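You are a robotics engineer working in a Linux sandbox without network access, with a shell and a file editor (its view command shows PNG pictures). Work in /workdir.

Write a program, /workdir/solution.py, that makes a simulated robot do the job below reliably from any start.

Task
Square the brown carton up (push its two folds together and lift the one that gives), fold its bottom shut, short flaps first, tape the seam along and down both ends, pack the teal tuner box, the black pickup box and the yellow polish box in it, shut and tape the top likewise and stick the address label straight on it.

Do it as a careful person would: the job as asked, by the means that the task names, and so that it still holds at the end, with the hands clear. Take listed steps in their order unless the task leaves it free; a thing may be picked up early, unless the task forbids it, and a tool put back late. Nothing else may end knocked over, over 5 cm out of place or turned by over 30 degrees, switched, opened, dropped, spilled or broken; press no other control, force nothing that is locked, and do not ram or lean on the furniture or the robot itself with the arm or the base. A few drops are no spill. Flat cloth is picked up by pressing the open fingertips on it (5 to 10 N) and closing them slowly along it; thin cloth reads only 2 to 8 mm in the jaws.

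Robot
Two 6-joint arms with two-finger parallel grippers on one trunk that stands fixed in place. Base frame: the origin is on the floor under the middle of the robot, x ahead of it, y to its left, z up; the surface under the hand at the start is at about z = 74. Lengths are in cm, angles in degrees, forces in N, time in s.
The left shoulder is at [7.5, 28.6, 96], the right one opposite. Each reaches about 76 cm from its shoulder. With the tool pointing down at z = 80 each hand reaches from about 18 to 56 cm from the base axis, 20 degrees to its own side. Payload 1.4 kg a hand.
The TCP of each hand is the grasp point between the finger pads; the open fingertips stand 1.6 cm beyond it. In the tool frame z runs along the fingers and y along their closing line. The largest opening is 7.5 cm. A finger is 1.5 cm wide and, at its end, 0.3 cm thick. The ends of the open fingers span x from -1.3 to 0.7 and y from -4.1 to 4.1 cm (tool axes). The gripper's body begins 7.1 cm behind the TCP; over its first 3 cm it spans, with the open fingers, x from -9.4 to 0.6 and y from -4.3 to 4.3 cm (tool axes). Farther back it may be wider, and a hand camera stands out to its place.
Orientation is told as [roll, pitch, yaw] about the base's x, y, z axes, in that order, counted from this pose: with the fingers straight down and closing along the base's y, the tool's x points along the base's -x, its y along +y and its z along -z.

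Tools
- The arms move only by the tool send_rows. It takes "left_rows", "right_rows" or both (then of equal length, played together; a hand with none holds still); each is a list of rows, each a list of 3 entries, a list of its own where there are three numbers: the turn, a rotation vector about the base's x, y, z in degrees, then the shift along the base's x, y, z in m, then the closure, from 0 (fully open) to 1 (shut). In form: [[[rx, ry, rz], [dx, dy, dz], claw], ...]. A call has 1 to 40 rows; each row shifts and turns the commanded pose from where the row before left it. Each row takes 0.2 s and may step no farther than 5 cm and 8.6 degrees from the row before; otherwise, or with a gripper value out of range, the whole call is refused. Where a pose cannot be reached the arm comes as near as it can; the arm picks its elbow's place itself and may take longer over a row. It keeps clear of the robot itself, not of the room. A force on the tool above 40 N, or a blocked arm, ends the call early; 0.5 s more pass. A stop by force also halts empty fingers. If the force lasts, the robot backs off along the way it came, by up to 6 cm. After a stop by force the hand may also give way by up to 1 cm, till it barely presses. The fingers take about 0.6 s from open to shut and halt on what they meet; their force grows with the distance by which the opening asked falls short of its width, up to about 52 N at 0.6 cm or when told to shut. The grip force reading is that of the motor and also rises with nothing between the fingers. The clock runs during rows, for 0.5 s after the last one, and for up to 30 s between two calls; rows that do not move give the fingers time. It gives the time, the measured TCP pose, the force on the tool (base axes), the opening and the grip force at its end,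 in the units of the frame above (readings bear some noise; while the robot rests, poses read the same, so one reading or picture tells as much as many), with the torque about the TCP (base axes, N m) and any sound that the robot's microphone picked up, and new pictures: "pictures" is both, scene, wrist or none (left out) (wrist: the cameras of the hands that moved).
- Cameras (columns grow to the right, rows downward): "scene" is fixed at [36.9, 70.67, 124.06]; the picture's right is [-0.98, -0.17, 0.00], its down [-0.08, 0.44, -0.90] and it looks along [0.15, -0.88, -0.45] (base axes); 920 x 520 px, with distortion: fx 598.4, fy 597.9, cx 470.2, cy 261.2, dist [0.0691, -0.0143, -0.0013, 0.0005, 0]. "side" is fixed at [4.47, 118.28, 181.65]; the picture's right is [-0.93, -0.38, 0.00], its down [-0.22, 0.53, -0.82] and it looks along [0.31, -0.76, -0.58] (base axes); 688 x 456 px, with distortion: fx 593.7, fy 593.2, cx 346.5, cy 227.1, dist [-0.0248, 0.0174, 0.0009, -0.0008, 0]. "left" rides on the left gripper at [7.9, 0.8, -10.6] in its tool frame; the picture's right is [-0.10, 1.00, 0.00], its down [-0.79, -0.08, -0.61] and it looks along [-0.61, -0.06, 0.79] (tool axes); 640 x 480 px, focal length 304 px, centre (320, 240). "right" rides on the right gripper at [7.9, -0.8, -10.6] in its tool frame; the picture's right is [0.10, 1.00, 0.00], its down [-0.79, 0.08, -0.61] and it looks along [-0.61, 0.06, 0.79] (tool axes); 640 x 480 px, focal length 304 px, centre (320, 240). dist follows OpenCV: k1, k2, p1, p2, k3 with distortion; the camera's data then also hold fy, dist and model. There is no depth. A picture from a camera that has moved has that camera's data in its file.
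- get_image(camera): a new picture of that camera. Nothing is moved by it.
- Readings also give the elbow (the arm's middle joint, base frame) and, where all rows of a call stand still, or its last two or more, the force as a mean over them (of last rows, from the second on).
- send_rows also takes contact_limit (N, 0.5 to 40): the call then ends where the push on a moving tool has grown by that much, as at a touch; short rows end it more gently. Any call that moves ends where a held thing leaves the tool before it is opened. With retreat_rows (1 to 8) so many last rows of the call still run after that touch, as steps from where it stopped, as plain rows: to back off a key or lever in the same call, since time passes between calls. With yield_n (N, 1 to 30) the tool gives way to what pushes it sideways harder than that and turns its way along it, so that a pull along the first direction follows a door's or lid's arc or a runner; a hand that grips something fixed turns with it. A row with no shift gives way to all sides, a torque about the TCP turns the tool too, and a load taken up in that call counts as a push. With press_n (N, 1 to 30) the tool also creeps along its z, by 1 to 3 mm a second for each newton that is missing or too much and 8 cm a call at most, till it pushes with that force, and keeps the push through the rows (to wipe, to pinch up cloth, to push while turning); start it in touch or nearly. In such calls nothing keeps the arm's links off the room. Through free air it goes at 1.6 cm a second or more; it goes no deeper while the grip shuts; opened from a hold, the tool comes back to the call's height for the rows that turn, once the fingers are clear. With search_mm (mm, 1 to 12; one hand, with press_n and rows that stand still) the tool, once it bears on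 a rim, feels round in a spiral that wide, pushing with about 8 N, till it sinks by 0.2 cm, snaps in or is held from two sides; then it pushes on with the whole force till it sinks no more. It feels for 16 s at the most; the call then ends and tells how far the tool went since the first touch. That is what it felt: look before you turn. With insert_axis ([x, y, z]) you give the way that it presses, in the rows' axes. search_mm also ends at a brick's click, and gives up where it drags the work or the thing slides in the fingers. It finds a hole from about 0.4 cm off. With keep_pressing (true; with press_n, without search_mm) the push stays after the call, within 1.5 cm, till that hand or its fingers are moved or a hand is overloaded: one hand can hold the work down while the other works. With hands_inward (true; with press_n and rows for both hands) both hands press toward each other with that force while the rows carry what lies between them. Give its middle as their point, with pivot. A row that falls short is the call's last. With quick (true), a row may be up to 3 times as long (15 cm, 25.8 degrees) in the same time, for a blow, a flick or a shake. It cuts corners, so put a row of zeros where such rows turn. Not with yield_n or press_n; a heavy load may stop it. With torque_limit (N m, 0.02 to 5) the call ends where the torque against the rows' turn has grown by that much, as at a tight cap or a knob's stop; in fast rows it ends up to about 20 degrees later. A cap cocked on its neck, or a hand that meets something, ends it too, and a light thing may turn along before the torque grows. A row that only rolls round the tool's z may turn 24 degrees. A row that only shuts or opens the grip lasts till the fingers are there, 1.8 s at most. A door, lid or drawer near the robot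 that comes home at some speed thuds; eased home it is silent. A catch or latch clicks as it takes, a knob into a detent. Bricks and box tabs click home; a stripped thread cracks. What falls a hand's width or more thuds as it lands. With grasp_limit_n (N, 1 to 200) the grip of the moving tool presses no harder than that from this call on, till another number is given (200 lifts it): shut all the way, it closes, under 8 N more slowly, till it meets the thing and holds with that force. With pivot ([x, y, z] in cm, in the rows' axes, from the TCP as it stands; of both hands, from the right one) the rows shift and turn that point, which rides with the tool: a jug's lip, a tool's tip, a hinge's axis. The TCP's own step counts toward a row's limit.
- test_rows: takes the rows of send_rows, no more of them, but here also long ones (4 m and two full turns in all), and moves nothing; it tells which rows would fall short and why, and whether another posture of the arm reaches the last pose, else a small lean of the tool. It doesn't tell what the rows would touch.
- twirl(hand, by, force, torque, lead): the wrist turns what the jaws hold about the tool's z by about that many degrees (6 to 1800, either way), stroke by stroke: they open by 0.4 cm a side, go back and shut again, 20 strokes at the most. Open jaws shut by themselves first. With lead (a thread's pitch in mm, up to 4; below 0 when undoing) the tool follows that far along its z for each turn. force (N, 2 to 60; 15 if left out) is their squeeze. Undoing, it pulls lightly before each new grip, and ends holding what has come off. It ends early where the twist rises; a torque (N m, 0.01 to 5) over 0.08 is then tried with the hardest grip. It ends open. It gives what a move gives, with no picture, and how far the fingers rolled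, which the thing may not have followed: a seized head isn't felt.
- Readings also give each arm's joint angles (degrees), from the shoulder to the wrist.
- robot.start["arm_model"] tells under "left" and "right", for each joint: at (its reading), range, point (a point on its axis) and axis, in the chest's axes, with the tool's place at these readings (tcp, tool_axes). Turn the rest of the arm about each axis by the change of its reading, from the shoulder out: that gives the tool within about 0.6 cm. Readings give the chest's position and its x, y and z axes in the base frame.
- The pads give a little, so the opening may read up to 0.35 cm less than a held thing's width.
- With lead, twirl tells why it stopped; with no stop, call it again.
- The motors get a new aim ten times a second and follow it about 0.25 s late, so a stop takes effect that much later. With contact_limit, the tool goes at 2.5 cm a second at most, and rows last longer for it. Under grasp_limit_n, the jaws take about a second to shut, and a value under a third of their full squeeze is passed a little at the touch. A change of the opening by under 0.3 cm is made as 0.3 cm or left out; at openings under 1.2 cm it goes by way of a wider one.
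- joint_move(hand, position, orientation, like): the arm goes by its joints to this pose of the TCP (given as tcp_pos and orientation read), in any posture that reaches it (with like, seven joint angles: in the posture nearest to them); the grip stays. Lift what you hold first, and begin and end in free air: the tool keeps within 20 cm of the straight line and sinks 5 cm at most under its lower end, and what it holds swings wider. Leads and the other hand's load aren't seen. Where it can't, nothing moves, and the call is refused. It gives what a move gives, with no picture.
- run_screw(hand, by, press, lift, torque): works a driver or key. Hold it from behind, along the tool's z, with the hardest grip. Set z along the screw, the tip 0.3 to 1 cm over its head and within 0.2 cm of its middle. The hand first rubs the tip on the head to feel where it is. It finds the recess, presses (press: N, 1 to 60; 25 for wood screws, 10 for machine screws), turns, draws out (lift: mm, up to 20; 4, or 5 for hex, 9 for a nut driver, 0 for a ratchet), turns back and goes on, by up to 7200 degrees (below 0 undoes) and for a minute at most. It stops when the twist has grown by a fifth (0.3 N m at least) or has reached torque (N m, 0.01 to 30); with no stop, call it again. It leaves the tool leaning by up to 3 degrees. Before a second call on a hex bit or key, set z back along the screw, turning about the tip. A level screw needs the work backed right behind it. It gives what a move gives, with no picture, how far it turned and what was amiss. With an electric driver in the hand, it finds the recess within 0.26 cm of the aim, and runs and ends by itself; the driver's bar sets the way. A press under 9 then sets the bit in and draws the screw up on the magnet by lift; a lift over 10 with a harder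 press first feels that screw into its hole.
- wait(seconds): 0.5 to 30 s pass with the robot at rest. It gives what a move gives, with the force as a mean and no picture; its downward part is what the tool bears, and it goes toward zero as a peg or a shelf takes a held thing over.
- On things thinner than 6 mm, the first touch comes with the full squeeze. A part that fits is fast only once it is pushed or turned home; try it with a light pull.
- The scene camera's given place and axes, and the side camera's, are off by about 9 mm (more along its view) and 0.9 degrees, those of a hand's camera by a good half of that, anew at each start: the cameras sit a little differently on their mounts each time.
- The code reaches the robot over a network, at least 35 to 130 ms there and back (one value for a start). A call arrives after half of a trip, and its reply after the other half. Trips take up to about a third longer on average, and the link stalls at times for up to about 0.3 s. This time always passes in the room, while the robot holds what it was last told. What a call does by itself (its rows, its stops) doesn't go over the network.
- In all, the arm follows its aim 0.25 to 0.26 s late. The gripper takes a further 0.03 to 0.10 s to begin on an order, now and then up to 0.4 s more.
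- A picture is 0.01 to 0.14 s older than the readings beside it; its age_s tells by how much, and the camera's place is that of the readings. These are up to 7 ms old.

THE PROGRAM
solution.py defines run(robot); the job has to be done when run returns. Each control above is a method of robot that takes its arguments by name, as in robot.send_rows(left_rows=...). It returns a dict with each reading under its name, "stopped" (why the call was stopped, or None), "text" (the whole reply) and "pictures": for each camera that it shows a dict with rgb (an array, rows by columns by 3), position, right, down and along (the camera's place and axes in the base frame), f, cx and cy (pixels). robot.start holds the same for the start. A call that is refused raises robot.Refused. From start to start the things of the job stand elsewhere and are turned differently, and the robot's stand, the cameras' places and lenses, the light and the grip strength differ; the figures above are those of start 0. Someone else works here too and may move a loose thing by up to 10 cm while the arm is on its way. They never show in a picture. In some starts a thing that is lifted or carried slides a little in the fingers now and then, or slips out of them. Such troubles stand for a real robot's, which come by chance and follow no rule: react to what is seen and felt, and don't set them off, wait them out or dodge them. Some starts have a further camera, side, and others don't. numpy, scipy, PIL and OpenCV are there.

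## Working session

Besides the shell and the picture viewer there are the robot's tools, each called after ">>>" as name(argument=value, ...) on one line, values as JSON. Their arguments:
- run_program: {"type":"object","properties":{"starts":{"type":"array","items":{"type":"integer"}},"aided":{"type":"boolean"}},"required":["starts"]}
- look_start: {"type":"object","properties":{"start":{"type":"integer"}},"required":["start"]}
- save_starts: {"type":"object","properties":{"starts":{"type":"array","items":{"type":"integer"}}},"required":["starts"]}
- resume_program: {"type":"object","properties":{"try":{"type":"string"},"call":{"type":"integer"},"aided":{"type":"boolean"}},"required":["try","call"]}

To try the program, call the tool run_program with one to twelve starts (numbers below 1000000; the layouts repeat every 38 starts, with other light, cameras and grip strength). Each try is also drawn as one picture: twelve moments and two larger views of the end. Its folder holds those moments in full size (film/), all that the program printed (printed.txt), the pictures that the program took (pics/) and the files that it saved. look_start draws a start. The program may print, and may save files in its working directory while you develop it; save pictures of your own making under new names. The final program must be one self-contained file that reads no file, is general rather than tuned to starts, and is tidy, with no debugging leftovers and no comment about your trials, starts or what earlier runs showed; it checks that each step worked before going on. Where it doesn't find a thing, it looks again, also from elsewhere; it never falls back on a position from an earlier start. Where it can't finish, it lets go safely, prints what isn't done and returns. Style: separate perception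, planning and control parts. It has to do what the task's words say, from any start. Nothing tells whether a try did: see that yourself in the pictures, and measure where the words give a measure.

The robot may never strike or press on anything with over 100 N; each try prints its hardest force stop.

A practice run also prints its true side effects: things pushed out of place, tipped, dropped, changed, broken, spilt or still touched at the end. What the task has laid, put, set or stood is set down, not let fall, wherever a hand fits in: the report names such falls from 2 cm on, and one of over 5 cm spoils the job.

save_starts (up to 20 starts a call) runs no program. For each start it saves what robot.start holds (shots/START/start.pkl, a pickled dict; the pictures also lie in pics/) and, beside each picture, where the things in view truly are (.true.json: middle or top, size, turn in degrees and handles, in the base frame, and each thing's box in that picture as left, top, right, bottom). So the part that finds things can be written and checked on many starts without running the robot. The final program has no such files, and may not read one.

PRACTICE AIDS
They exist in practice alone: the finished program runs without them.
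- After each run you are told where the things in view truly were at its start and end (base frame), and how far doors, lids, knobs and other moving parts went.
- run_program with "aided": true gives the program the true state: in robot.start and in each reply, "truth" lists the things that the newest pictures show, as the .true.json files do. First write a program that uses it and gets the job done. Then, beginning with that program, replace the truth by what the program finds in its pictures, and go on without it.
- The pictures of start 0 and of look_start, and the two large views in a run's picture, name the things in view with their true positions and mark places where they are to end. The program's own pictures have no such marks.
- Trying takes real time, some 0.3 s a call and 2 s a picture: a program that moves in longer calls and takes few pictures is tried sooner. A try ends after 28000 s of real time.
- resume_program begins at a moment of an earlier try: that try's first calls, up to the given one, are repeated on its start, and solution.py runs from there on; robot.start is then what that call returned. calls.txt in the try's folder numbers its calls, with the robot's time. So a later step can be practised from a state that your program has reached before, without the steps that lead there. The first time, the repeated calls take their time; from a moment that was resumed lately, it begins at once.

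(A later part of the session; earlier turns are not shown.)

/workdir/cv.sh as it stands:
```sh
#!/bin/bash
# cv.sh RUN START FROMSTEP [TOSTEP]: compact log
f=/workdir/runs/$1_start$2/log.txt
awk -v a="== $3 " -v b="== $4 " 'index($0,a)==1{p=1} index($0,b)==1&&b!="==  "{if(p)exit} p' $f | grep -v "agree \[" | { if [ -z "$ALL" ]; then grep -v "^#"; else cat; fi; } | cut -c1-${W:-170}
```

>>> run_program(starts=[97,110,111,112,104,76,78,88,105,93], aided=true)

```text
start 97: the program ran to its end; ended at 459 s after 252 calls; force stops 0; side effects: post gun is still touched; picture: runs/097_start97/film.png
truly, at the start (base frame, cm): brown carton middle [28.2, 2.7, 74.2], turned -83.0 degrees; teal tuner box middle [36.8, -33.6, 76.0], turned 84.0 degrees; brown carton inside top [23.8, 2.2, 82.3], turned -83.0 degrees; black pickup box middle [22.4, -34.4, 75.7], turned -83.0 degrees; yellow polish box middle [44.6, -28.1, 75.7], turned -83.0 degrees; address label middle [56.3, -40.7, 81.5], turned -64.0 degrees; brown carton left wall middle [27.8, 5.7, 74.8], turned to 2.0 degrees (shut 90.0, open 0.0); brown carton left bottom flap middle [19.2, 4.6, 74.8], turned to 0.0 degrees (shut 90.0, open 0.0); brown carton front bottom flap middle [19.2, 1.6, 74.2], turned to 0.0 degrees (shut 90.0, open 0.0); brown carton left top flap middle [36.5, 6.8, 74.8], turned to 0.0 degrees (shut 90.0, open 0.0); brown carton front top flap middle [37.3, 3.9, 74.2], turned to 0.0 degrees (shut 90.0, open 0.0); brown carton back wall middle [30.3, -13.1, 75.1], turned to 178.0 degrees (shut 90.0, open 0.0); brown carton back bottom flap middle [21.2, -14.3, 75.1], turned to 0.0 degrees (shut 90.0, open 0.0); brown carton back top flap middle [39.3, -11.9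, 75.1], turned to 0.0 degrees (shut 90.0, open 0.0); brown carton right wall middle [30.7, -16.1, 74.5], turned to 2.0 degrees (shut 90.0, open 0.0); brown carton right bottom flap middle [22.0, -17.2, 74.5], turned to -0.0 degrees (shut 90.0, open 0.0)
truly, at the end (base frame, cm): brown carton middle [32.4, 7.3, 87.1], turned -135.0 degrees; teal tuner box middle [36.8, -33.6, 76.0], turned 84.0 degrees; brown carton inside top [38.1, 1.5, 91.6], turned -135.0 degrees; black pickup box middle [22.4, -34.4, 75.7], turned -83.0 degrees; yellow polish box middle [44.6, -28.1, 75.7], turned -83.0 degrees; address label middle [56.3, -40.7, 81.5], turned -64.0 degrees; red tape gun middle [40.9, 32.9, 118.6], turned 178.0 degrees; brown carton right wall middle [30.1, -6.4, 87.1], turned to 89.8 degrees (shut 90.0, open 0.0); brown carton right bottom flap middle [33.0, -3.5, 92.0], turned to 87.4 degrees (shut 90.0, open 0.0); brown carton back bottom flap middle [41.6, -2.1, 94.7], turned to 52.3 degrees (shut 90.0, open 0.0); brown carton back wall middle [43.8, -4.4, 87.1], turned to 90.2 degrees (shut 90.0, open 0.0); brown carton right top flap middle [30.1, -6.4, 78.4], turned to 0.1 degrees (shut 90.0, open 0.0); brown carton front bottom flap middle [34.6, 5.1, 94.7], turned to 51.6 degrees (shut 90.0, open 0.0); label feeder middle [58.6, -39.6, 77.7], turned -64.0 degrees; brown carton back top flap middle [43.8, -4.4, 78.0], turned to -0.6 degrees (shut 90.0, open 0.0); brown carton left bottom flap middle [43.2, 6.5, 92.0], turned to 87.3 degrees (shut 90.0, open 0.0)
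truly, parts that move: brown carton left wall turns from 90 (shut) to 0 (open) degrees: 2 at the start, 2 to 135.1 on the way, 89.8 at the end; brown carton left bottom flap turns from 90 (shut) to 0 (open) degrees: 0 at the start, 0 to 95.1 on the way, 87.3 at the end; brown carton front bottom flap turns from 90 (shut) to 0 (open) degrees: 0 at the start, -1.5 to 90.3 on the way, 51.6 at the end; brown carton left top flap turns from 90 (shut) to 0 (open) degrees: 0 at the start, 0 to 0.3 on the way, 0.2 at the end; brown carton front top flap turns from 90 (shut) to 0 (open) degrees: 0 at the start, 0 to 3.2 on the way, 2 at the end; brown carton back wall turns from 90 (shut) to 0 (open) degrees: 178 at the start, 44.9 to 178 on the way, 90.2 at the end; brown carton back bottom flap turns from 90 (shut) to 0 (open) degrees: 0 at the start, -2.1 to 90.3 on the way, 52.3 at the end; brown carton back top flap turns from 90 (shut) to 0 (open) degrees: 0 at the start, -1.3 to 1.5 on the way, -0.6 at the end
trouble in tape the tape gun is not to be seen

start 110: the program ran to its end; ended at 492 s after 265 calls; force stops 0; side effects: none; picture: runs/097_start110/film.png
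truly, at the start (base frame, cm): brown carton middle [26.9, 7.9, 74.2], turned -87.0 degrees; teal tuner box middle [42.7, -26.6, 76.0], turned 110.0 degrees; brown carton inside top [22.5, 7.7, 82.3], turned -87.0 degrees; black pickup box middle [25.4, -27.1, 75.7], turned -125.0 degrees; yellow polish box middle [40.9, -37.7, 75.7], turned -159.0 degrees; address label middle [53.8, -33.0, 81.5], turned -87.0 degrees; brown carton back wall middle [27.7, -8.0, 75.1], turned to 178.0 degrees (shut 90.0, open 0.0); brown carton left wall middle [26.8, 10.9, 74.8], turned to 2.0 degrees (shut 90.0, open 0.0); brown carton back bottom flap middle [18.6, -8.5, 75.1], turned to 0.0 degrees (shut 90.0, open 0.0); brown carton back top flap middle [36.8, -7.6, 75.1], turned to 0.0 degrees (shut 90.0, open 0.0); brown carton right wall middle [27.9, -11.1, 74.5], turned to 2.0 degrees (shut 90.0, open 0.0); brown carton front bottom flap middle [17.8, 7.5, 74.2], turned to 0.0 degrees (shut 90.0, open 0.0); brown carton front top flap middle [36.1, 8.4, 74.2], turned to 0.0 degrees (shut 90.0, open 0.0); brown carton left bottom flap middle [18.1, 10.5, 74.8], turned to 0.0 degrees (shut 90.0, open 0.0); brown carton left top flap middle [35.5, 11.4, 74.8], turned to 0.0 degrees (shut 90.0, open 0.0); brown carton right bottom flap middle [19.1, -11.5, 74.5], turned to -0.0 degrees (shut 90.0, open 0.0)
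truly, at the end (base frame, cm): brown carton middle [58.0, 27.7, 87.1], turned 154.0 degrees; teal tuner box middle [42.7, -26.6, 76.0], turned 110.0 degrees; brown carton inside top [54.4, 20.4, 91.6], turned 154.0 degrees; black pickup box middle [25.4, -27.1, 75.7], turned -125.0 degrees; yellow polish box middle [40.9, -37.7, 75.7], turned -159.0 degrees; address label middle [53.8, -33.0, 81.5], turned -87.0 degrees; brown carton right wall middle [44.4, 25.2, 87.1], turned to 90.3 degrees (shut 90.0, open 0.0); brown carton right bottom flap middle [48.0, 23.5, 92.1], turned to 86.7 degrees (shut 90.0, open 0.0); red tape gun middle [32.2, 26.5, 76.9], turned 53.0 degrees; brown carton front bottom flap middle [56.8, 25.3, 95.2], turned to 41.9 degrees (shut 90.0, open 0.0); brown carton back bottom flap middle [52.2, 15.7, 94.9], turned to 48.7 degrees (shut 90.0, open 0.0); brown carton right top flap middle [44.4, 25.3, 78.4], turned to 0.1 degrees (shut 90.0, open 0.0); brown carton back wall middle [50.9, 13.0, 87.1], turned to 89.7 degrees (shut 90.0, open 0.0); grey bar magnet middle [27.5, 48.5, 74.4], turned -90.0 degrees; grey bar magnet middle [32.5, 48.5, 74.4], turned -90.0 degrees; wound coil middle [39.0, 48.0, 74.7], turned -90.0 degrees
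truly, parts that move: brown carton back wall turns from 90 (shut) to 0 (open) degrees: 178 at the start, 45 to 178 on the way, 89.7 at the end; brown carton left wall turns from 90 (shut) to 0 (open) degrees: 2 at the start, 2 to 135.1 on the way, 90.3 at the end; brown carton back bottom flap turns from 90 (shut) to 0 (open) degrees: 0 at the start, -2.1 to 90.3 on the way, 48.7 at the end; brown carton back top flap turns from 90 (shut) to 0 (open) degrees: 0 at the start, -1.8 to 2.5 on the way, -0.3 at the end; brown carton right wall turns from 90 (shut) to 0 (open) degrees: 2 at the start, 2 to 135.1 on the way, 90.3 at the end; brown carton front bottom flap turns from 90 (shut) to 0 (open) degrees: 0 at the start, -2.6 to 90.3 on the way, 41.9 at the end; brown carton front top flap turns from 90 (shut) to 0 (open) degrees: 0 at the start, 0 to 5.1 on the way, 1.1 at the end; brown carton left bottom flap turns from 90 (shut) to 0 (open) degrees: 0 at the start, 0 to 94.1 on the way, 87.3 at the end
trouble in tape the carton is not as it should be

start 111: the program ran to its end; ended at 814 s after 400 calls; force stops 0; side effects: none; picture: runs/097_start111/film.png
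truly, at the start (base frame, cm): brown carton middle [46.5, 5.5, 74.2], turned -90.0 degrees; teal tuner box middle [42.6, -37.8, 76.0], turned 83.0 degrees; brown carton inside top [42.0, 5.5, 82.3], turned -90.0 degrees; black pickup box middle [34.5, -32.0, 75.7], turned -90.0 degrees; yellow polish box middle [48.4, -27.3, 75.7], turned 3.0 degrees; address label middle [63.5, -33.0, 81.5], turned -90.0 degrees; brown carton left bottom flap middle [37.8, 8.5, 74.8], turned to 0.0 degrees (shut 90.0, open 0.0); brown carton front bottom flap middle [37.4, 5.5, 74.2], turned to 0.0 degrees (shut 90.0, open 0.0); brown carton right bottom flap middle [37.8, -13.5, 74.5], turned to -0.0 degrees (shut 90.0, open 0.0); brown carton back bottom flap middle [37.4, -10.5, 75.1], turned to 0.0 degrees (shut 90.0, open 0.0); brown carton right wall middle [46.5, -13.5, 74.5], turned to 2.0 degrees (shut 90.0, open 0.0); brown carton back wall middle [46.5, -10.5, 75.1], turned to 178.0 degrees (shut 90.0, open 0.0); brown carton left wall middle [46.5, 8.5, 74.8], turned to 2.0 degrees (shut 90.0, open 0.0); brown carton back top flap middle [55.6, -10.5, 75.1], turned to 0.0 degrees (shut 90.0, open 0.0); brown carton left top flap middle [55.2, 8.5, 74.8], turned to 0.0 degrees (shut 90.0, open 0.0); brown carton front top flap middle [55.6, 5.5, 74.2], turned to 0.0 degrees (shut 90.0, open 0.0)
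truly, at the end (base frame, cm): brown carton middle [48.2, -7.5, 79.2], turned -142.0 degrees; teal tuner box middle [44.1, 4.8, 76.7], turned -142.0 degrees; brown carton inside top [43.1, -1.1, 74.8], turned -142.0 degrees; black pickup box middle [48.1, -2.5, 76.4], turned -141.0 degrees; yellow polish box middle [48.7, -1.3, 79.9], turned 40.0 degrees; address label middle [40.8, 0.9, 84.5], turned -53.0 degrees; grey bar magnet middle [37.5, 43.5, 74.4], turned -90.0 degrees; grey bar magnet middle [42.5, 43.5, 74.4], turned -90.0 degrees; brown carton right top flap middle [37.6, -5.5, 83.9], turned to 89.9 degrees (shut 90.0, open 0.0); red tape gun middle [49.0, 27.1, 76.9], turned 4.0 degrees; brown carton right wall middle [34.4, -7.9, 79.2], turned to 90.6 degrees (shut 90.0, open 0.0); wound coil middle [49.0, 43.0, 74.7], turned -90.0 degrees; brown carton back wall middle [38.1, 5.5, 79.2], turned to 89.4 degrees (shut 90.0, open 0.0); brown carton back top flap middle [40.7, 2.3, 84.3], turned to 90.1 degrees (shut 90.0, open 0.0); brown carton front top flap middle [45.6, -4.3, 84.3], turned to 90.2 degrees (shut 90.0, open 0.0); brown carton left top flap middle [48.7, 3.5, 83.9], turned to 89.9 degrees (shut 90.0, open 0.0)
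truly, parts that move: brown carton left bottom flap turns from 90 (shut) to 0 (open) degrees: 0 at the start, 0 to 95.2 on the way, 89.7 at the end; brown carton front bottom flap turns from 90 (shut) to 0 (open) degrees: 0 at the start, -1.4 to 90.3 on the way, 90 at the end; brown carton right bottom flap turns from 90 (shut) to 0 (open) degrees: -0 at the start, -0 to 99 on the way, 89.9 at the end; brown carton back bottom flap turns from 90 (shut) to 0 (open) degrees: 0 at the start, -2.2 to 90.3 on the way, 90 at the end; brown carton right wall turns from 90 (shut) to 0 (open) degrees: 2 at the start, 2 to 135.1 on the way, 90.6 at the end; brown carton back wall turns from 90 (shut) to 0 (open) degrees: 178 at the start, 45 to 178 on the way, 89.4 at the end; brown carton left wall turns from 90 (shut) to 0 (open) degrees: 2 at the start, 2 to 135.1 on the way, 90.6 at the end; brown carton back top flap turns from 90 (shut) to 0 (open) degrees: 0 at the start, -3 to 90.3 on the way, 90.1 at the end
all done

start 112: the program ran to its end; ended at 856 s after 409 calls; force stops 0; side effects: none; picture: runs/097_start112/film.png
truly, at the start (base frame, cm): brown carton middle [35.5, 4.7, 74.2], turned -64.0 degrees; teal tuner box middle [38.3, -34.5, 76.0], turned 102.0 degrees; brown carton inside top [31.5, 2.8, 82.3], turned -64.0 degrees; black pickup box middle [29.3, -26.4, 75.7], turned -96.0 degrees; yellow polish box middle [53.5, -27.3, 75.7], turned 62.0 degrees; address label middle [62.9, -29.1, 81.5], turned -95.0 degrees; brown carton back bottom flap middle [34.2, -13.7, 75.1], turned to 0.0 degrees (shut 90.0, open 0.0); brown carton left bottom flap middle [26.4, 3.6, 74.8], turned to 0.0 degrees (shut 90.0, open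 0.0); brown carton front bottom flap middle [27.3, 0.8, 74.2], turned to 0.0 degrees (shut 90.0, open 0.0); brown carton left wall middle [34.2, 7.4, 74.8], turned to 2.0 degrees (shut 90.0, open 0.0); brown carton back wall middle [42.4, -9.7, 75.1], turned to 178.0 degrees (shut 90.0, open 0.0); brown carton left top flap middle [42.1, 11.2, 74.8], turned to 0.0 degrees (shut 90.0, open 0.0); brown carton front top flap middle [43.8, 8.6, 74.2], turned to 0.0 degrees (shut 90.0, open 0.0); brown carton right top flap middle [51.6, -8.7, 74.5], turned to -0.0 degrees (shut 90.0, open 0.0); brown carton back top flap middle [50.7, -5.8, 75.1], turned to 0.0 degrees (shut 90.0, open 0.0); label feeder middle [65.5, -29.4, 77.7], turned -95.0 degrees
truly, at the end (base frame, cm): brown carton middle [47.9, -6.8, 79.2], turned -144.0 degrees; teal tuner box middle [44.1, 5.3, 76.7], turned -146.0 degrees; brown carton inside top [43.1, -0.2, 74.8], turned -144.0 degrees; black pickup box middle [48.4, -2.0, 76.4], turned -144.0 degrees; yellow polish box middle [48.5, -0.5, 79.9], turned 37.0 degrees; address label middle [41.0, 2.1, 84.5], turned -55.0 degrees; red tape gun middle [41.2, 32.0, 76.9], turned 1.0 degrees; grey bar magnet middle [32.5, 48.5, 74.4], turned -90.0 degrees; grey bar magnet middle [37.5, 48.5, 74.4], turned -90.0 degrees; brown carton right top flap middle [37.3, -4.4, 83.9], turned to 89.9 degrees (shut 90.0, open 0.0); brown carton right wall middle [34.0, -6.8, 79.2], turned to 89.7 degrees (shut 90.0, open 0.0); wound coil middle [44.0, 48.0, 74.7], turned -90.0 degrees; brown carton back wall middle [38.3, 6.4, 79.2], turned to 90.3 degrees (shut 90.0, open 0.0); brown carton back top flap middle [40.7, 3.1, 84.3], turned to 90.1 degrees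 (shut 90.0, open 0.0); brown carton front top flap middle [45.6, -3.5, 84.3], turned to 90.2 degrees (shut 90.0, open 0.0); wound coil middle [50.0, 48.0, 74.7], turned -90.0 degrees
truly, parts that move: brown carton back bottom flap turns from 90 (shut) to 0 (open) degrees: 0 at the start, -2.1 to 90.3 on the way, 90 at the end; brown carton left bottom flap turns from 90 (shut) to 0 (open) degrees: 0 at the start, 0 to 93.8 on the way, 89.7 at the end; brown carton front bottom flap turns from 90 (shut) to 0 (open) degrees: 0 at the start, -1.5 to 90.3 on the way, 90 at the end; brown carton left wall turns from 90 (shut) to 0 (open) degrees: 2 at the start, 2 to 135.1 on the way, 89.7 at the end; brown carton back wall turns from 90 (shut) to 0 (open) degrees: 178 at the start, 45 to 178 on the way, 90.3 at the end; brown carton left top flap turns from 90 (shut) to 0 (open) degrees: 0 at the start, 0 to 95.8 on the way, 89.9 at the end; brown carton front top flap turns from 90 (shut) to 0 (open) degrees: 0 at the start, 0 to 90.3 on the way, 90.2 at the end; brown carton right top flap turns from 90 (shut) to 0 (open) degrees: -0 at the start, -1.5 to 97.7 on the way, 89.9 at the end
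all done

start 104: the program ran to its end; ended at 808 s after 440 calls; force stops 0; side effects: none; picture: runs/097_start104/film.png
truly, at the start (base frame, cm): brown carton middle [37.8, 4.4, 74.2], turned -93.0 degrees; teal tuner box middle [34.7, -40.7, 76.0], turned 163.0 degrees; brown carton inside top [33.4, 4.6, 82.3], turned -93.0 degrees; black pickup box middle [31.8, -28.9, 75.7], turned -92.0 degrees; yellow polish box middle [45.7, -31.6, 75.7], turned -86.0 degrees; address label middle [55.2, -32.6, 81.5], turned -88.0 degrees; brown carton front bottom flap middle [28.7, 4.9, 74.2], turned to 0.0 degrees (shut 90.0, open 0.0); brown carton left bottom flap middle [29.3, 7.9, 74.8], turned to 0.0 degrees (shut 90.0, open 0.0); brown carton back bottom flap middle [27.8, -11.1, 75.1], turned to 0.0 degrees (shut 90.0, open 0.0); brown carton left wall middle [38.0, 7.4, 74.8], turned to 2.0 degrees (shut 90.0, open 0.0); brown carton back wall middle [37.0, -11.6, 75.1], turned to 178.0 degrees (shut 90.0, open 0.0); brown carton right bottom flap middle [28.1, -14.1, 74.5], turned to -0.0 degrees (shut 90.0, open 0.0); brown carton right wall middle [36.8, -14.6, 74.5], turned to 2.0 degrees (shut 90.0, open 0.0); brown carton left top flap middle [46.7, 6.9, 74.8], turned to 0.0 degrees (shut 90.0, open 0.0); brown carton front top flap middle [47.0, 3.9, 74.2], turned to 0.0 degrees (shut 90.0, open 0.0); brown carton back top flap middle [46.1, -12.1, 75.1], turned to 0.0 degrees (shut 90.0, open 0.0)
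truly, at the end (base frame, cm): brown carton middle [34.0, 4.7, 87.1], turned -132.0 degrees; teal tuner box middle [34.7, -40.7, 76.0], turned 163.0 degrees; brown carton inside top [40.1, -0.7, 91.6], turned -132.0 degrees; black pickup box middle [31.8, -28.9, 75.7], turned -92.0 degrees; yellow polish box middle [45.7, -31.6, 75.7], turned -86.0 degrees; address label middle [55.2, -32.6, 81.5], turned -88.0 degrees; brown carton right wall middle [32.7, -9.1, 87.1], turned to 89.8 degrees (shut 90.0, open 0.0); brown carton right bottom flap middle [35.3, -6.1, 92.0], turned to 87.4 degrees (shut 90.0, open 0.0); red tape gun middle [35.1, 23.9, 76.9], turned 39.0 degrees; grey bar magnet middle [27.5, 43.5, 74.4], turned -90.0 degrees; grey bar magnet middle [32.5, 43.5, 74.4], turned -90.0 degrees; brown carton front bottom flap middle [36.4, 2.6, 94.7], turned to 51.8 degrees (shut 90.0, open 0.0); brown carton back bottom flap middle [43.8, -4.0, 94.7], turned to 52.2 degrees (shut 90.0, open 0.0); wound coil middle [39.0, 43.0, 74.7], turned -90.0 degrees; brown carton left bottom flap middle [44.8, 4.6, 92.0], turned to 87.3 degrees (shut 90.0, open 0.0); brown carton right top flap middle [32.6, -9.1, 78.4], turned to -0.0 degrees (shut 90.0, open 0.0)
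truly, parts that move: brown carton front bottom flap turns from 90 (shut) to 0 (open) degrees: 0 at the start, -1.5 to 90.3 on the way, 51.8 at the end; brown carton left bottom flap turns from 90 (shut) to 0 (open) degrees: 0 at the start, 0 to 94 on the way, 87.3 at the end; brown carton back bottom flap turns from 90 (shut) to 0 (open) degrees: 0 at the start, -2.1 to 90.3 on the way, 52.2 at the end; brown carton left wall turns from 90 (shut) to 0 (open) degrees: 2 at the start, 2 to 135.1 on the way, 89.8 at the end; brown carton back wall turns from 90 (shut) to 0 (open) degrees: 178 at the start, 45 to 178 on the way, 90.2 at the end; brown carton right bottom flap turns from 90 (shut) to 0 (open) degrees: -0 at the start, -0 to 101 on the way, 87.4 at the end; brown carton right wall turns from 90 (shut) to 0 (open) degrees: 2 at the start, 2 to 135.1 on the way, 89.8 at the end; brown carton left top flap turns from 90 (shut) to 0 (open) degrees: 0 at the start, 0 to 0 on the way, 0 at the end
trouble in tape the left arm was stopped

start 76: the program ran to its end; ended at 858 s after 430 calls; force stops 0; side effects: none; picture: runs/097_start76/film.png
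truly, at the start (base frame, cm): brown carton middle [43.0, 9.0, 74.2], turned -83.0 degrees; teal tuner box middle [52.1, -35.2, 76.0], turned -167.0 degrees; brown carton inside top [38.6, 8.5, 82.3], turned -83.0 degrees; black pickup box middle [39.8, -26.8, 75.7], turned 102.0 degrees; yellow polish box middle [53.7, -25.2, 75.7], turned -172.0 degrees; address label middle [72.7, -29.9, 81.5], turned -108.0 degrees; brown carton left bottom flap middle [33.9, 10.9, 74.8], turned to 0.0 degrees (shut 90.0, open 0.0); brown carton front bottom flap middle [33.9, 7.9, 74.2], turned to 0.0 degrees (shut 90.0, open 0.0); brown carton left wall middle [42.6, 12.0, 74.8], turned to 2.0 degrees (shut 90.0, open 0.0); brown carton back bottom flap middle [36.0, -8.0, 75.1], turned to 0.0 degrees (shut 90.0, open 0.0); brown carton back wall middle [45.0, -6.8, 75.1], turned to 178.0 degrees (shut 90.0, open 0.0); brown carton left top flap middle [51.3, 13.1, 74.8], turned to 0.0 degrees (shut 90.0, open 0.0); brown carton front top flap middle [52.0, 10.2, 74.2], turned to 0.0 degrees (shut 90.0, open 0.0); brown carton back top flap middle [54.1, -5.7, 75.1], turned to 0.0 degrees (shut 90.0, open 0.0); red tape gun middle [54.4, 32.4, 76.9], turned -2.0 degrees
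truly, at the end (base frame, cm): brown carton middle [47.6, -7.7, 79.2], turned -144.0 degrees; teal tuner box middle [43.4, 3.8, 76.7], turned -144.0 degrees; brown carton inside top [42.8, -1.1, 74.8], turned -144.0 degrees; black pickup box middle [47.6, -3.3, 76.4], turned 36.0 degrees; yellow polish box middle [47.3, -2.4, 79.9], turned -143.0 degrees; address label middle [41.3, 1.6, 84.5], turned -54.0 degrees; brown carton right top flap middle [37.1, -5.2, 83.9], turned to 89.9 degrees (shut 90.0, open 0.0); brown carton right wall middle [33.8, -7.6, 79.2], turned to 90.2 degrees (shut 90.0, open 0.0); grey bar magnet middle [42.5, 48.5, 74.4], turned -90.0 degrees; brown carton back wall middle [38.1, 5.6, 79.2], turned to 89.8 degrees (shut 90.0, open 0.0); brown carton back top flap middle [40.5, 2.3, 84.3], turned to 90.1 degrees (shut 90.0, open 0.0); brown carton front top flap middle [45.2, -4.4, 84.3], turned to 90.2 degrees (shut 90.0, open 0.0); red tape gun middle [54.3, 32.3, 76.9], turned -2.0 degrees; grey bar magnet middle [47.5, 48.5, 74.4], turned -90.0 degrees; brown carton left top flap middle [48.6, 3.2, 83.9], turned to 89.9 degrees (shut 90.0, open 0.0); wound coil middle [54.0, 48.0, 74.7], turned -90.0 degrees
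truly, parts that move: brown carton left bottom flap turns from 90 (shut) to 0 (open) degrees: 0 at the start, 0 to 93.4 on the way, 89.7 at the end; brown carton front bottom flap turns from 90 (shut) to 0 (open) degrees: 0 at the start, -1.5 to 90.3 on the way, 90 at the end; brown carton left wall turns from 90 (shut) to 0 (open) degrees: 2 at the start, 2 to 135.1 on the way, 90.2 at the end; brown carton back bottom flap turns from 90 (shut) to 0 (open) degrees: 0 at the start, -2.1 to 90.3 on the way, 90 at the end; brown carton back wall turns from 90 (shut) to 0 (open) degrees: 178 at the start, 45 to 178 on the way, 89.8 at the end; brown carton left top flap turns from 90 (shut) to 0 (open) degrees: 0 at the start, 0 to 94.2 on the way, 89.9 at the end; brown carton front top flap turns from 90 (shut) to 0 (open) degrees: 0 at the start, 0 to 90.3 on the way, 90.2 at the end; brown carton back top flap turns from 90 (shut) to 0 (open) degrees: 0 at the start, -2.4 to 90.3 on the way, 90.1 at the end
all done

start 78: the program ran to its end; ended at 882 s after 427 calls; force stops 0; side effects: none; picture: runs/097_start78/film.png
truly, at the start (base frame, cm): brown carton middle [44.7, 11.1, 74.2], turned -72.0 degrees; teal tuner box middle [53.8, -23.6, 76.0], turned 1.0 degrees; brown carton inside top [40.4, 9.7, 82.3], turned -72.0 degrees; black pickup box middle [32.4, -31.9, 75.7], turned 95.0 degrees; yellow polish box middle [50.9, -33.5, 75.7], turned 101.0 degrees; address label middle [69.5, -28.2, 81.5], turned -77.0 degrees; brown carton right bottom flap middle [42.1, -9.7, 74.5], turned to -0.0 degrees (shut 90.0, open 0.0); brown carton left bottom flap middle [35.4, 11.3, 74.8], turned to 0.0 degrees (shut 90.0, open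 0.0); brown carton front bottom flap middle [36.0, 8.3, 74.2], turned to 0.0 degrees (shut 90.0, open 0.0); brown carton back bottom flap middle [40.8, -6.9, 75.1], turned to 0.0 degrees (shut 90.0, open 0.0); brown carton left wall middle [43.8, 14.0, 74.8], turned to 2.0 degrees (shut 90.0, open 0.0); brown carton back wall middle [49.5, -4.2, 75.1], turned to 178.0 degrees (shut 90.0, open 0.0); brown carton left top flap middle [52.1, 16.6, 74.8], turned to 0.0 degrees (shut 90.0, open 0.0); brown carton front top flap middle [53.4, 13.8, 74.2], turned to 0.0 degrees (shut 90.0, open 0.0); brown carton back top flap middle [58.2, -1.4, 75.1], turned to 0.0 degrees (shut 90.0, open 0.0); label feeder middle [72.0, -27.6, 77.7], turned -77.0 degrees
truly, at the end (base frame, cm): brown carton middle [47.5, -7.1, 79.2], turned -143.0 degrees; teal tuner box middle [42.6, 3.8, 76.7], turned 37.0 degrees; brown carton inside top [42.6, -0.6, 74.8], turned -143.0 degrees; black pickup box middle [48.1, -2.5, 76.4], turned -143.0 degrees; address label middle [40.2, 1.6, 84.5], turned -53.0 degrees; brown carton right top flap middle [37.0, -4.9, 83.9], turned to 89.9 degrees (shut 90.0, open 0.0); grey bar magnet middle [37.5, 48.5, 74.4], turned -90.0 degrees; brown carton right wall middle [33.7, -7.3, 79.2], turned to 90.5 degrees (shut 90.0, open 0.0); grey bar magnet middle [42.5, 48.5, 74.4], turned -90.0 degrees; brown carton back top flap middle [40.2, 2.7, 84.3], turned to 90.1 degrees (shut 90.0, open 0.0); brown carton back wall middle [37.8, 6.0, 79.2], turned to 89.5 degrees (shut 90.0, open 0.0); red tape gun middle [52.3, 33.6, 76.9], turned 5.0 degrees; brown carton front top flap middle [45.1, -3.9, 84.3], turned to 90.2 degrees (shut 90.0, open 0.0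); wound coil middle [49.0, 48.0, 74.7], turned -90.0 degrees; brown carton left top flap middle [48.3, 3.8, 83.9], turned to 89.9 degrees (shut 90.0, open 0.0); brown carton left wall middle [51.5, 6.2, 79.2], turned to 90.5 degrees (shut 90.0, open 0.0)
truly, parts that move: brown carton right bottom flap turns from 90 (shut) to 0 (open) degrees: -0 at the start, -0 to 99.3 on the way, 89.8 at the end; brown carton left bottom flap turns from 90 (shut) to 0 (open) degrees: 0 at the start, 0 to 95.3 on the way, 89.7 at the end; brown carton front bottom flap turns from 90 (shut) to 0 (open) degrees: 0 at the start, -1.5 to 90.3 on the way, 90 at the end; brown carton back bottom flap turns from 90 (shut) to 0 (open) degrees: 0 at the start, -2.2 to 90.3 on the way, 90 at the end; brown carton left wall turns from 90 (shut) to 0 (open) degrees: 2 at the start, 2 to 135.1 on the way, 90.5 at the end; brown carton back wall turns from 90 (shut) to 0 (open) degrees: 178 at the start, 45 to 178 on the way, 89.5 at the end; brown carton left top flap turns from 90 (shut) to 0 (open) degrees: 0 at the start, 0 to 95.6 on the way, 89.9 at the end; brown carton front top flap turns from 90 (shut) to 0 (open) degrees: 0 at the start, -0.1 to 90.3 on the way, 90.2 at the end
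all done

start 88: the program ran to its end; ended at 783 s after 386 calls; force stops 0; side effects: none; picture: runs/097_start88/film.png
truly, at the start (base frame, cm): brown carton middle [45.4, -0.2, 74.2], turned -87.0 degrees; teal tuner box middle [57.8, -46.6, 76.0], turned -178.0 degrees; brown carton inside top [40.9, -0.4, 82.3], turned -87.0 degrees; black pickup box middle [42.4, -40.5, 75.7], turned 118.0 degrees; yellow polish box middle [58.1, -34.6, 75.7], turned -145.0 degrees; address label middle [69.9, -43.3, 81.5], turned -78.0 degrees; brown carton left bottom flap middle [36.5, 2.4, 74.8], turned to 0.0 degrees (shut 90.0, open 0.0); brown carton front bottom flap middle [36.3, -0.6, 74.2], turned to 0.0 degrees (shut 90.0, open 0.0); brown carton back bottom flap middle [37.0, -16.6, 75.1], turned to 0.0 degrees (shut 90.0, open 0.0); brown carton left wall middle [45.2, 2.8, 74.8], turned to 2.0 degrees (shut 90.0, open 0.0); brown carton right bottom flap middle [37.5, -19.6, 74.5], turned to -0.0 degrees (shut 90.0, open 0.0); brown carton back wall middle [46.1, -16.2, 75.1], turned to 178.0 degrees (shut 90.0, open 0.0); brown carton left top flap middle [54.0, 3.2, 74.8], turned to 0.0 degrees (shut 90.0, open 0.0); brown carton front top flap middle [54.5, 0.2, 74.2], turned to 0.0 degrees (shut 90.0, open 0.0); brown carton back top flap middle [55.2, -15.7, 75.1], turned to 0.0 degrees (shut 90.0, open 0.0); red tape gun middle [52.3, 21.6, 76.9], turned 3.0 degrees
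truly, at the end (base frame, cm): brown carton middle [48.7, -8.0, 79.2], turned -145.0 degrees; teal tuner box middle [45.3, 4.4, 76.7], turned -148.0 degrees; brown carton inside top [44.0, -1.3, 74.8], turned -145.0 degrees; black pickup box middle [48.6, -3.0, 76.4], turned -146.0 degrees; yellow polish box middle [49.3, -2.0, 79.9], turned -143.0 degrees; address label middle [42.0, 1.3, 84.5], turned -55.0 degrees; grey bar magnet middle [42.5, 38.5, 74.4], turned -90.0 degrees; brown carton right top flap middle [38.1, -5.3, 83.9], turned to 89.9 degrees (shut 90.0, open 0.0); grey bar magnet middle [47.5, 38.5, 74.4], turned -90.0 degrees; brown carton right wall middle [34.8, -7.7, 79.2], turned to 89.7 degrees (shut 90.0, open 0.0); brown carton back wall middle [39.3, 5.4, 79.2], turned to 90.3 degrees (shut 90.0, open 0.0); brown carton back top flap middle [41.6, 2.1, 84.3], turned to 90.1 degrees (shut 90.0, open 0.0); brown carton front top flap middle [46.3, -4.7, 84.3], turned to 90.2 degrees (shut 90.0, open 0.0); red tape gun middle [52.2, 21.5, 76.9], turned 3.0 degrees; wound coil middle [54.0, 38.0, 74.7], turned -90.0 degrees; brown carton left top flap middle [49.8, 2.8, 83.9], turned to 89.9 degrees (shut 90.0, open 0.0)
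truly, parts that move: brown carton left bottom flap turns from 90 (shut) to 0 (open) degrees: 0 at the start, 0 to 93.6 on the way, 89.7 at the end; brown carton front bottom flap turns from 90 (shut) to 0 (open) degrees: 0 at the start, -1.5 to 90.3 on the way, 90 at the end; brown carton back bottom flap turns from 90 (shut) to 0 (open) degrees: 0 at the start, -2.1 to 90.3 on the way, 90 at the end; brown carton left wall turns from 90 (shut) to 0 (open) degrees: 2 at the start, 2 to 135.1 on the way, 89.7 at the end; brown carton right bottom flap turns from 90 (shut) to 0 (open) degrees: -0 at the start, -0 to 105.1 on the way, 89.7 at the end; brown carton back wall turns from 90 (shut) to 0 (open) degrees: 178 at the start, 45 to 178 on the way, 90.3 at the end; brown carton left top flap turns from 90 (shut) to 0 (open) degrees: 0 at the start, 0 to 94.3 on the way, 89.9 at the end; brown carton front top flap turns from 90 (shut) to 0 (open) degrees: 0 at the start, 0 to 90.3 on the way, 90.2 at the end
all done

start 105: the program ran to its end; ended at 809 s after 390 calls; force stops 0; side effects: none; picture: runs/097_start105/film.png
truly, at the start (base frame, cm): brown carton middle [46.2, 4.1, 74.2], turned -54.0 degrees; teal tuner box middle [53.9, -42.8, 76.0], turned -165.0 degrees; brown carton inside top [42.6, 1.5, 82.3], turned -54.0 degrees; black pickup box middle [39.1, -38.6, 75.7], turned 120.0 degrees; yellow polish box middle [54.2, -32.0, 75.7], turned -4.0 degrees; address label middle [67.8, -37.8, 81.5], turned -109.0 degrees; brown carton left bottom flap middle [37.3, 1.5, 74.8], turned to 0.0 degrees (shut 90.0, open 0.0); brown carton front bottom flap middle [38.8, -1.2, 74.2], turned to 0.0 degrees (shut 90.0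, open 0.0); brown carton left wall middle [44.5, 6.6, 74.8], turned to 2.0 degrees (shut 90.0, open 0.0); brown carton back bottom flap middle [48.1, -14.2, 75.1], turned to 0.0 degrees (shut 90.0, open 0.0); brown carton right bottom flap middle [50.1, -16.4, 74.5], turned to -0.0 degrees (shut 90.0, open 0.0); brown carton left top flap middle [51.6, 11.7, 74.8], turned to 0.0 degrees (shut 90.0, open 0.0); brown carton front top flap middle [53.6, 9.4, 74.2], turned to 0.0 degrees (shut 90.0, open 0.0); brown carton back wall middle [55.5, -8.9, 75.1], turned to 178.0 degrees (shut 90.0, open 0.0); brown carton back top flap middle [62.9, -3.6, 75.1], turned to 0.0 degrees (shut 90.0, open 0.0); red tape gun middle [52.6, 29.0, 76.9], turned 3.0 degrees
truly, at the end (base frame, cm): brown carton middle [48.0, -8.3, 79.2], turned -144.0 degrees; teal tuner box middle [43.0, 2.7, 76.7], turned -144.0 degrees; brown carton inside top [43.2, -1.7, 74.8], turned -144.0 degrees; black pickup box middle [48.2, -3.9, 76.4], turned -144.0 degrees; yellow polish box middle [47.1, -3.1, 79.9], turned 37.0 degrees; address label middle [41.1, 0.9, 84.5], turned -54.0 degrees; brown carton right top flap middle [37.4, -5.9, 83.9], turned to 89.9 degrees (shut 90.0, open 0.0); grey bar magnet middle [42.5, 43.5, 74.4], turned -90.0 degrees; brown carton right wall middle [34.1, -8.3, 79.2], turned to 89.4 degrees (shut 90.0, open 0.0); grey bar magnet middle [47.5, 43.5, 74.4], turned -90.0 degrees; red tape gun middle [52.6, 28.9, 76.9], turned 3.0 degrees; brown carton back wall middle [38.3, 4.9, 79.2], turned to 90.6 degrees (shut 90.0, open 0.0); brown carton back top flap middle [40.7, 1.6, 84.3], turned to 90.1 degrees (shut 90.0, open 0.0); brown carton front top flap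 middle [45.6, -5.0, 84.3], turned to 90.2 degrees (shut 90.0, open 0.0); wound coil middle [54.0, 43.0, 74.7], turned -90.0 degrees; brown carton left top flap middle [48.9, 2.5, 83.9], turned to 89.9 degrees (shut 90.0, open 0.0)
truly, parts that move: brown carton left bottom flap turns from 90 (shut) to 0 (open) degrees: 0 at the start, 0 to 93.1 on the way, 89.7 at the end; brown carton front bottom flap turns from 90 (shut) to 0 (open) degrees: 0 at the start, -1.4 to 90.3 on the way, 90 at the end; brown carton left wall turns from 90 (shut) to 0 (open) degrees: 2 at the start, 2 to 135.1 on the way, 89.4 at the end; brown carton back bottom flap turns from 90 (shut) to 0 (open) degrees: 0 at the start, -2.2 to 90.3 on the way, 90 at the end; brown carton right bottom flap turns from 90 (shut) to 0 (open) degrees: -0 at the start, -1.3 to 102.4 on the way, 89.8 at the end; brown carton left top flap turns from 90 (shut) to 0 (open) degrees: 0 at the start, 0 to 95 on the way, 89.9 at the end; brown carton front top flap turns from 90 (shut) to 0 (open) degrees: 0 at the start, 0 to 90.3 on the way, 90.2 at the end; brown carton back wall turns from 90 (shut) to 0 (open) degrees: 178 at the start, 45 to 178 on the way, 90.6 at the end
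all done

start 93: the program ran to its end; ended at 950 s after 496 calls; force stops 1, the hardest at 40 N; side effects: post pickup was dropped, not set down; black pickup box was let fall 21 cm into its place; picture: runs/097_start93/film.png
truly, at the start (base frame, cm): brown carton middle [45.4, 8.8, 74.2], turned -93.0 degrees; teal tuner box middle [42.3, -26.4, 76.0], turned -96.0 degrees; brown carton inside top [41.0, 9.0, 82.3], turned -93.0 degrees; black pickup box middle [33.4, -27.1, 75.7], turned -94.0 degrees; yellow polish box middle [50.6, -24.1, 75.7], turned 71.0 degrees; address label middle [62.6, -31.7, 81.5], turned -121.0 degrees; brown carton left bottom flap middle [36.8, 12.2, 74.8], turned to 0.0 degrees (shut 90.0, open 0.0); brown carton front bottom flap middle [36.3, 9.2, 74.2], turned to 0.0 degrees (shut 90.0, open 0.0); brown carton left wall middle [45.6, 11.8, 74.8], turned to 2.0 degrees (shut 90.0, open 0.0); brown carton back bottom flap middle [35.5, -6.8, 75.1], turned to 0.0 degrees (shut 90.0, open 0.0); brown carton right bottom flap middle [35.8, -9.8, 74.5], turned to -0.0 degrees (shut 90.0, open 0.0); brown carton back wall middle [44.7, -7.2, 75.1], turned to 178.0 degrees (shut 90.0, open 0.0); brown carton left top flap middle [54.3, 11.4, 74.8], turned to 0.0 degrees (shut 90.0, open 0.0); brown carton right wall middle [44.5, -10.2, 74.5], turned to 2.0 degrees (shut 90.0, open 0.0); brown carton front top flap middle [54.5, 8.3, 74.2], turned to 0.0 degrees (shut 90.0, open 0.0); brown carton back top flap middle [53.8, -7.6, 75.1], turned to 0.0 degrees (shut 90.0, open 0.0)
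truly, at the end (base frame, cm): brown carton middle [49.3, -3.6, 79.2], turned -139.0 degrees; teal tuner box middle [44.6, 7.8, 76.7], turned -139.0 degrees; brown carton inside top [43.9, 2.6, 74.8], turned -139.0 degrees; black pickup box middle [35.7, -16.9, 75.7], turned -127.0 degrees; yellow polish box middle [50.8, -27.1, 75.7], turned 79.0 degrees; address label middle [62.6, -31.7, 81.5], turned -121.0 degrees; red tape gun middle [32.8, 27.4, 76.9], turned 52.0 degrees; brown carton back top flap middle [38.5, 8.7, 88.4], turned to 0.2 degrees (shut 90.0, open 0.0); brown carton right top flap middle [35.4, -4.8, 88.0], turned to -1.4 degrees (shut 90.0, open 0.0); grey bar magnet middle [37.5, 48.5, 74.4], turned -90.0 degrees; brown carton left top flap middle [52.3, 9.9, 88.0], turned to 0.8 degrees (shut 90.0, open 0.0); brown carton back wall middle [38.5, 8.7, 79.2], turned to 90.1 degrees (shut 90.0, open 0.0); grey bar magnet middle [42.5, 48.5, 74.4], turned -90.0 degrees; brown carton right wall middle [35.4, -4.8, 79.2], turned to 89.9 degrees (shut 90.0, open 0.0); brown carton front top flap middle [49.2, -3.6, 88.4], turned to 0.5 degrees (shut 90.0, open 0.0); wound coil middle [49.0, 48.0, 74.7], turned -90.0 degrees
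truly, parts that move: brown carton left bottom flap turns from 90 (shut) to 0 (open) degrees: 0 at the start, 0 to 95.8 on the way, 89.8 at the end; brown carton front bottom flap turns from 90 (shut) to 0 (open) degrees: 0 at the start, -2.5 to 90.3 on the way, 90.2 at the end; brown carton left wall turns from 90 (shut) to 0 (open) degrees: 2 at the start, 2 to 135 on the way, 89.9 at the end; brown carton back bottom flap turns from 90 (shut) to 0 (open) degrees: 0 at the start, -2.2 to 90.3 on the way, 90.1 at the end; brown carton right bottom flap turns from 90 (shut) to 0 (open) degrees: -0 at the start, -0 to 101.7 on the way, 89.9 at the end; brown carton back wall turns from 90 (shut) to 0 (open) degrees: 178 at the start, 45 to 178 on the way, 90.1 at the end; brown carton left top flap turns from 90 (shut) to 0 (open) degrees: 0 at the start, 0 to 4.5 on the way, 0.8 at the end; brown carton right wall turns from 90 (shut) to 0 (open) degrees: 2 at the start, 2 to 135 on the way, 89.9 at the end
trouble in pack the hand has no room to take the black pickup box
```

```bash
cd /workdir
ALL=1 W=200 ./cv.sh 097 104 tape | head -75
```

```text
== tape from call 126 cpu 39 MB 291
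#127 t256 l [ 30.6  32.  102.5] F3 g4.49 w 89.4 
#128 t258 r [ 44.1   1.6 101.9] F4 g7.49 w 89.4 
#129 t264 r [44.   1.5 92.6] F12 g4.29 w 89.5 
#130 t266 l [ 34.6   8.7 105.4] F4 g4.49 w 89.5 
   SEEN [39.4 -2.  87.2] 44.5 shear 0 [90 90 93 90] agree 0.28 views 1 cpu 0.42
   TRUE [39.4 -2.  87.1] 44.0 up 180 wall 89.5 B [90, 90, 90, 90] T [0, 0, 1, 1]
   after hold_down [-0.3  0.1 -0. ] [ 0.8 -0.2  0. ]
   TRUE [39.4 -2.  87.1] 44.0 up 180 wall 89.5 B [90, 90, 90, 90] T [0, 0, 1, 1]
   swing [36. 26.] 39 cpu 0.06
#133 t270 l [28.5 23.4 80.8] F2 g5.97 w 89.5 
   note tape gun [35.9 25.6] 4 err [0.  0.1] -0.5
   note tape gun [35.9 25.5] 4 err [-0.  0.] -0.0
#135 t272 l [28.6 23.3 74.7] F2 g5.97 w 89.5 
#136 t272 l [28.8 23.3 74.8] F3 g5.97 w 89.5 
#137 t274 l [28.7 23.4 74.8] F1 g2.18 w 89.5 
#138 t277 l [29.2 17.  74.8] F4 g2.18 w 89.5 
#139 t278 l [29.1 17.  74.9] F3 g5.97 w 89.5 
#140 t279 l [29.  17.2 80.8] F2 g5.97 w 89.5 
   note tape gun [33.7 23. ] 39 err [-0.1  0.1] 0.0
   note tape gun [33.8 23. ] 39 err [-0.   0.1] 0.3
#142 t286 l [29.7 17.8 80.7] F2 g5.97 w 89.5 
   note tape gun [33.7 22.9] 39 err [-0. -0.] -0.2
   note tape gun [33.8 23. ] 39 err [-0.   0.1] 0.3
#144 t287 l [29.8 17.7 74.8] F2 g5.97 w 89.5 
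#145 t288 l [29.9 17.7 74.7] F2 g2.18 w 89.5 
#147 t290 l [29.7 17.8 81.7] F6 g2.18 w 89.5 
   slip [-0.  0. -0.] 0.5 roller [-0.   0.  -0.2]
#149 t298 l [ 25.6 -11.9 115.8] F7 g2.18 w 89.5  left hand out of reach, approached as far as the arm can: row 28 (row 28: the arm would meet the other arm; short by 1.1 cm and 0.0 degrees)
#150 t298 l [ 25.6 -12.  115.8] F6 g2.18 w 89.5 
#151 t300 l [ 23.6  -9.7 118.6] F6 g2.18 w 89.5 
#152 t307 l [29.8 17.7 81.7] F3 g2.18 w 89.5 
#153 t308 l [29.5 17.8 80.8] F2 g2.18 w 89.5 
#154 t309 l [29.6 17.9 80.5] F2 g2.18 w 89.5 
#155 t309 l [29.7 17.9 80.4] F3 g2.18 w 89.5 
#156 t312 l [29.6 18.2 74.7] F8 g2.18 w 89.5 
#157 t313 l [29.8 18.2 74.6] F3 g5.97 w 89.5 
#158 t314 l [29.9 18.1 80.4] F2 g5.97 w 89.5 
   note tape gun [33.7 23. ] 39 err [ 0.3 -0.3] 0.0
   note tape gun [33.3 23.3] 39 err [-0.1  0. ] 0.0
#160 t316 l [29.4 18.2 81.6] F2 g5.97 w 89.5 
#161 t316 l [29.5 17.9 80.8] F2 g5.97 w 89.5 
   note tape gun [33.3 23.3] 39 err [-0.1  0. ] 0.1
   note tape gun [33.3 23.3] 39 err [-0.1  0. ] 0.0
#163 t318 l [29.5 17.9 74.8] F2 g5.97 w 89.5 
#164 t319 l [29.4 18.1 74.8] F0 g5.97 w 89.5 
#165 t320 l [29.5 18.  74.8] F1 g2.18 w 89.5 
#167 t322 l [29.5 18.2 81.8] F6 g2.18 w 89.5 
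   slip [0. 0. 0.] 0.0 roller [0. 0. 0.]
#169 t331 l [ 26.9 -12.7 116. ] F2 g2.18 w 89.5  left hand out of reach, approached as far as the arm can: row 23 (row 23: the arm would meet the other arm; short by 2.9 cm and 0.0 degrees)
#170 t332 l [ 27.  -12.6 115.9] F3 g2.18 w 89.5 
#171 t333 l [ 25.  -10.5 118.8] F7 g2.18 w 89.5 
#172 t340 l [29.7 17.7 81.6] F5 g2.18 w 89.5 
#173 t341 l [29.6 17.8 80.9] F2 g2.18 w 89.5 
#174 t342 l [29.6 17.8 80.6] F2 g2.18 w 89.5 
#175 t343 l [29.6 17.9 80.5] F3 g2.18 w 89.5 
#176 t345 l [29.4 18.2 74.7] F6 g2.18 w 89.5 
#177 t346 l [29.7 18.2 74.7] F3 g5.97 w 89.5 
#178 t348 l [29.8 18.1 80.6] F3 g5.97 w 89.5 
   note tape gun [33.7 23. ] 39 err [ 0.3 -0.4] 0.0
   note tape gun [33.3 23.4] 39 err [-0.1  0. ] 0.1
#180 t349 l [29.5 18.3 81.7] F2 g5.97 w 89.5 
#181 t350 l [29.5 18.  80.9] F2 g5.97 w 89.5 
   note tape gun [33.3 23.4] 39 err [-0.1 -0. ] -0.2
   note tape gun [33.3 23.4] 39 err [-0.1  0. ] 0.1
#183 t351 l [29.6 18.  74.9] F2 g5.97 w 89.5 
#184 t352 l [29.4 18.2 74.8] F3 g5.97 w 89.5 
#185 t353 l [29.5 18.2 74.7] F1 g2.18 w 89.5 
#187 t355 l [29.5 18.2 81.7] F6 g2.18 w 89.5 
   slip [-0.  0. -0.] 0.2 roller [-0.   0.  -0.1]
#189 t362 l [ 26.  -12.2 115.6] F4 g2.18 w 89.5  left hand out of reach, approached as far as the arm can: row 27 (row 27: the arm would meet the other arm; short by 0.9 cm and 0.0 degrees)
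#190 t363 l [ 26.  -12.2 115.6] F4 g2.18 w 89.5 
#191 t364 l [ 23.9  -9.9 118.4] F6 g2.18 w 89.5 
#192 t370 l [29.7 17.7 81.6] F5 g2.18 w 89.5 
#193 t371 l [29.7 17.8 80.9] F3 g2.18 w 89.5 
```

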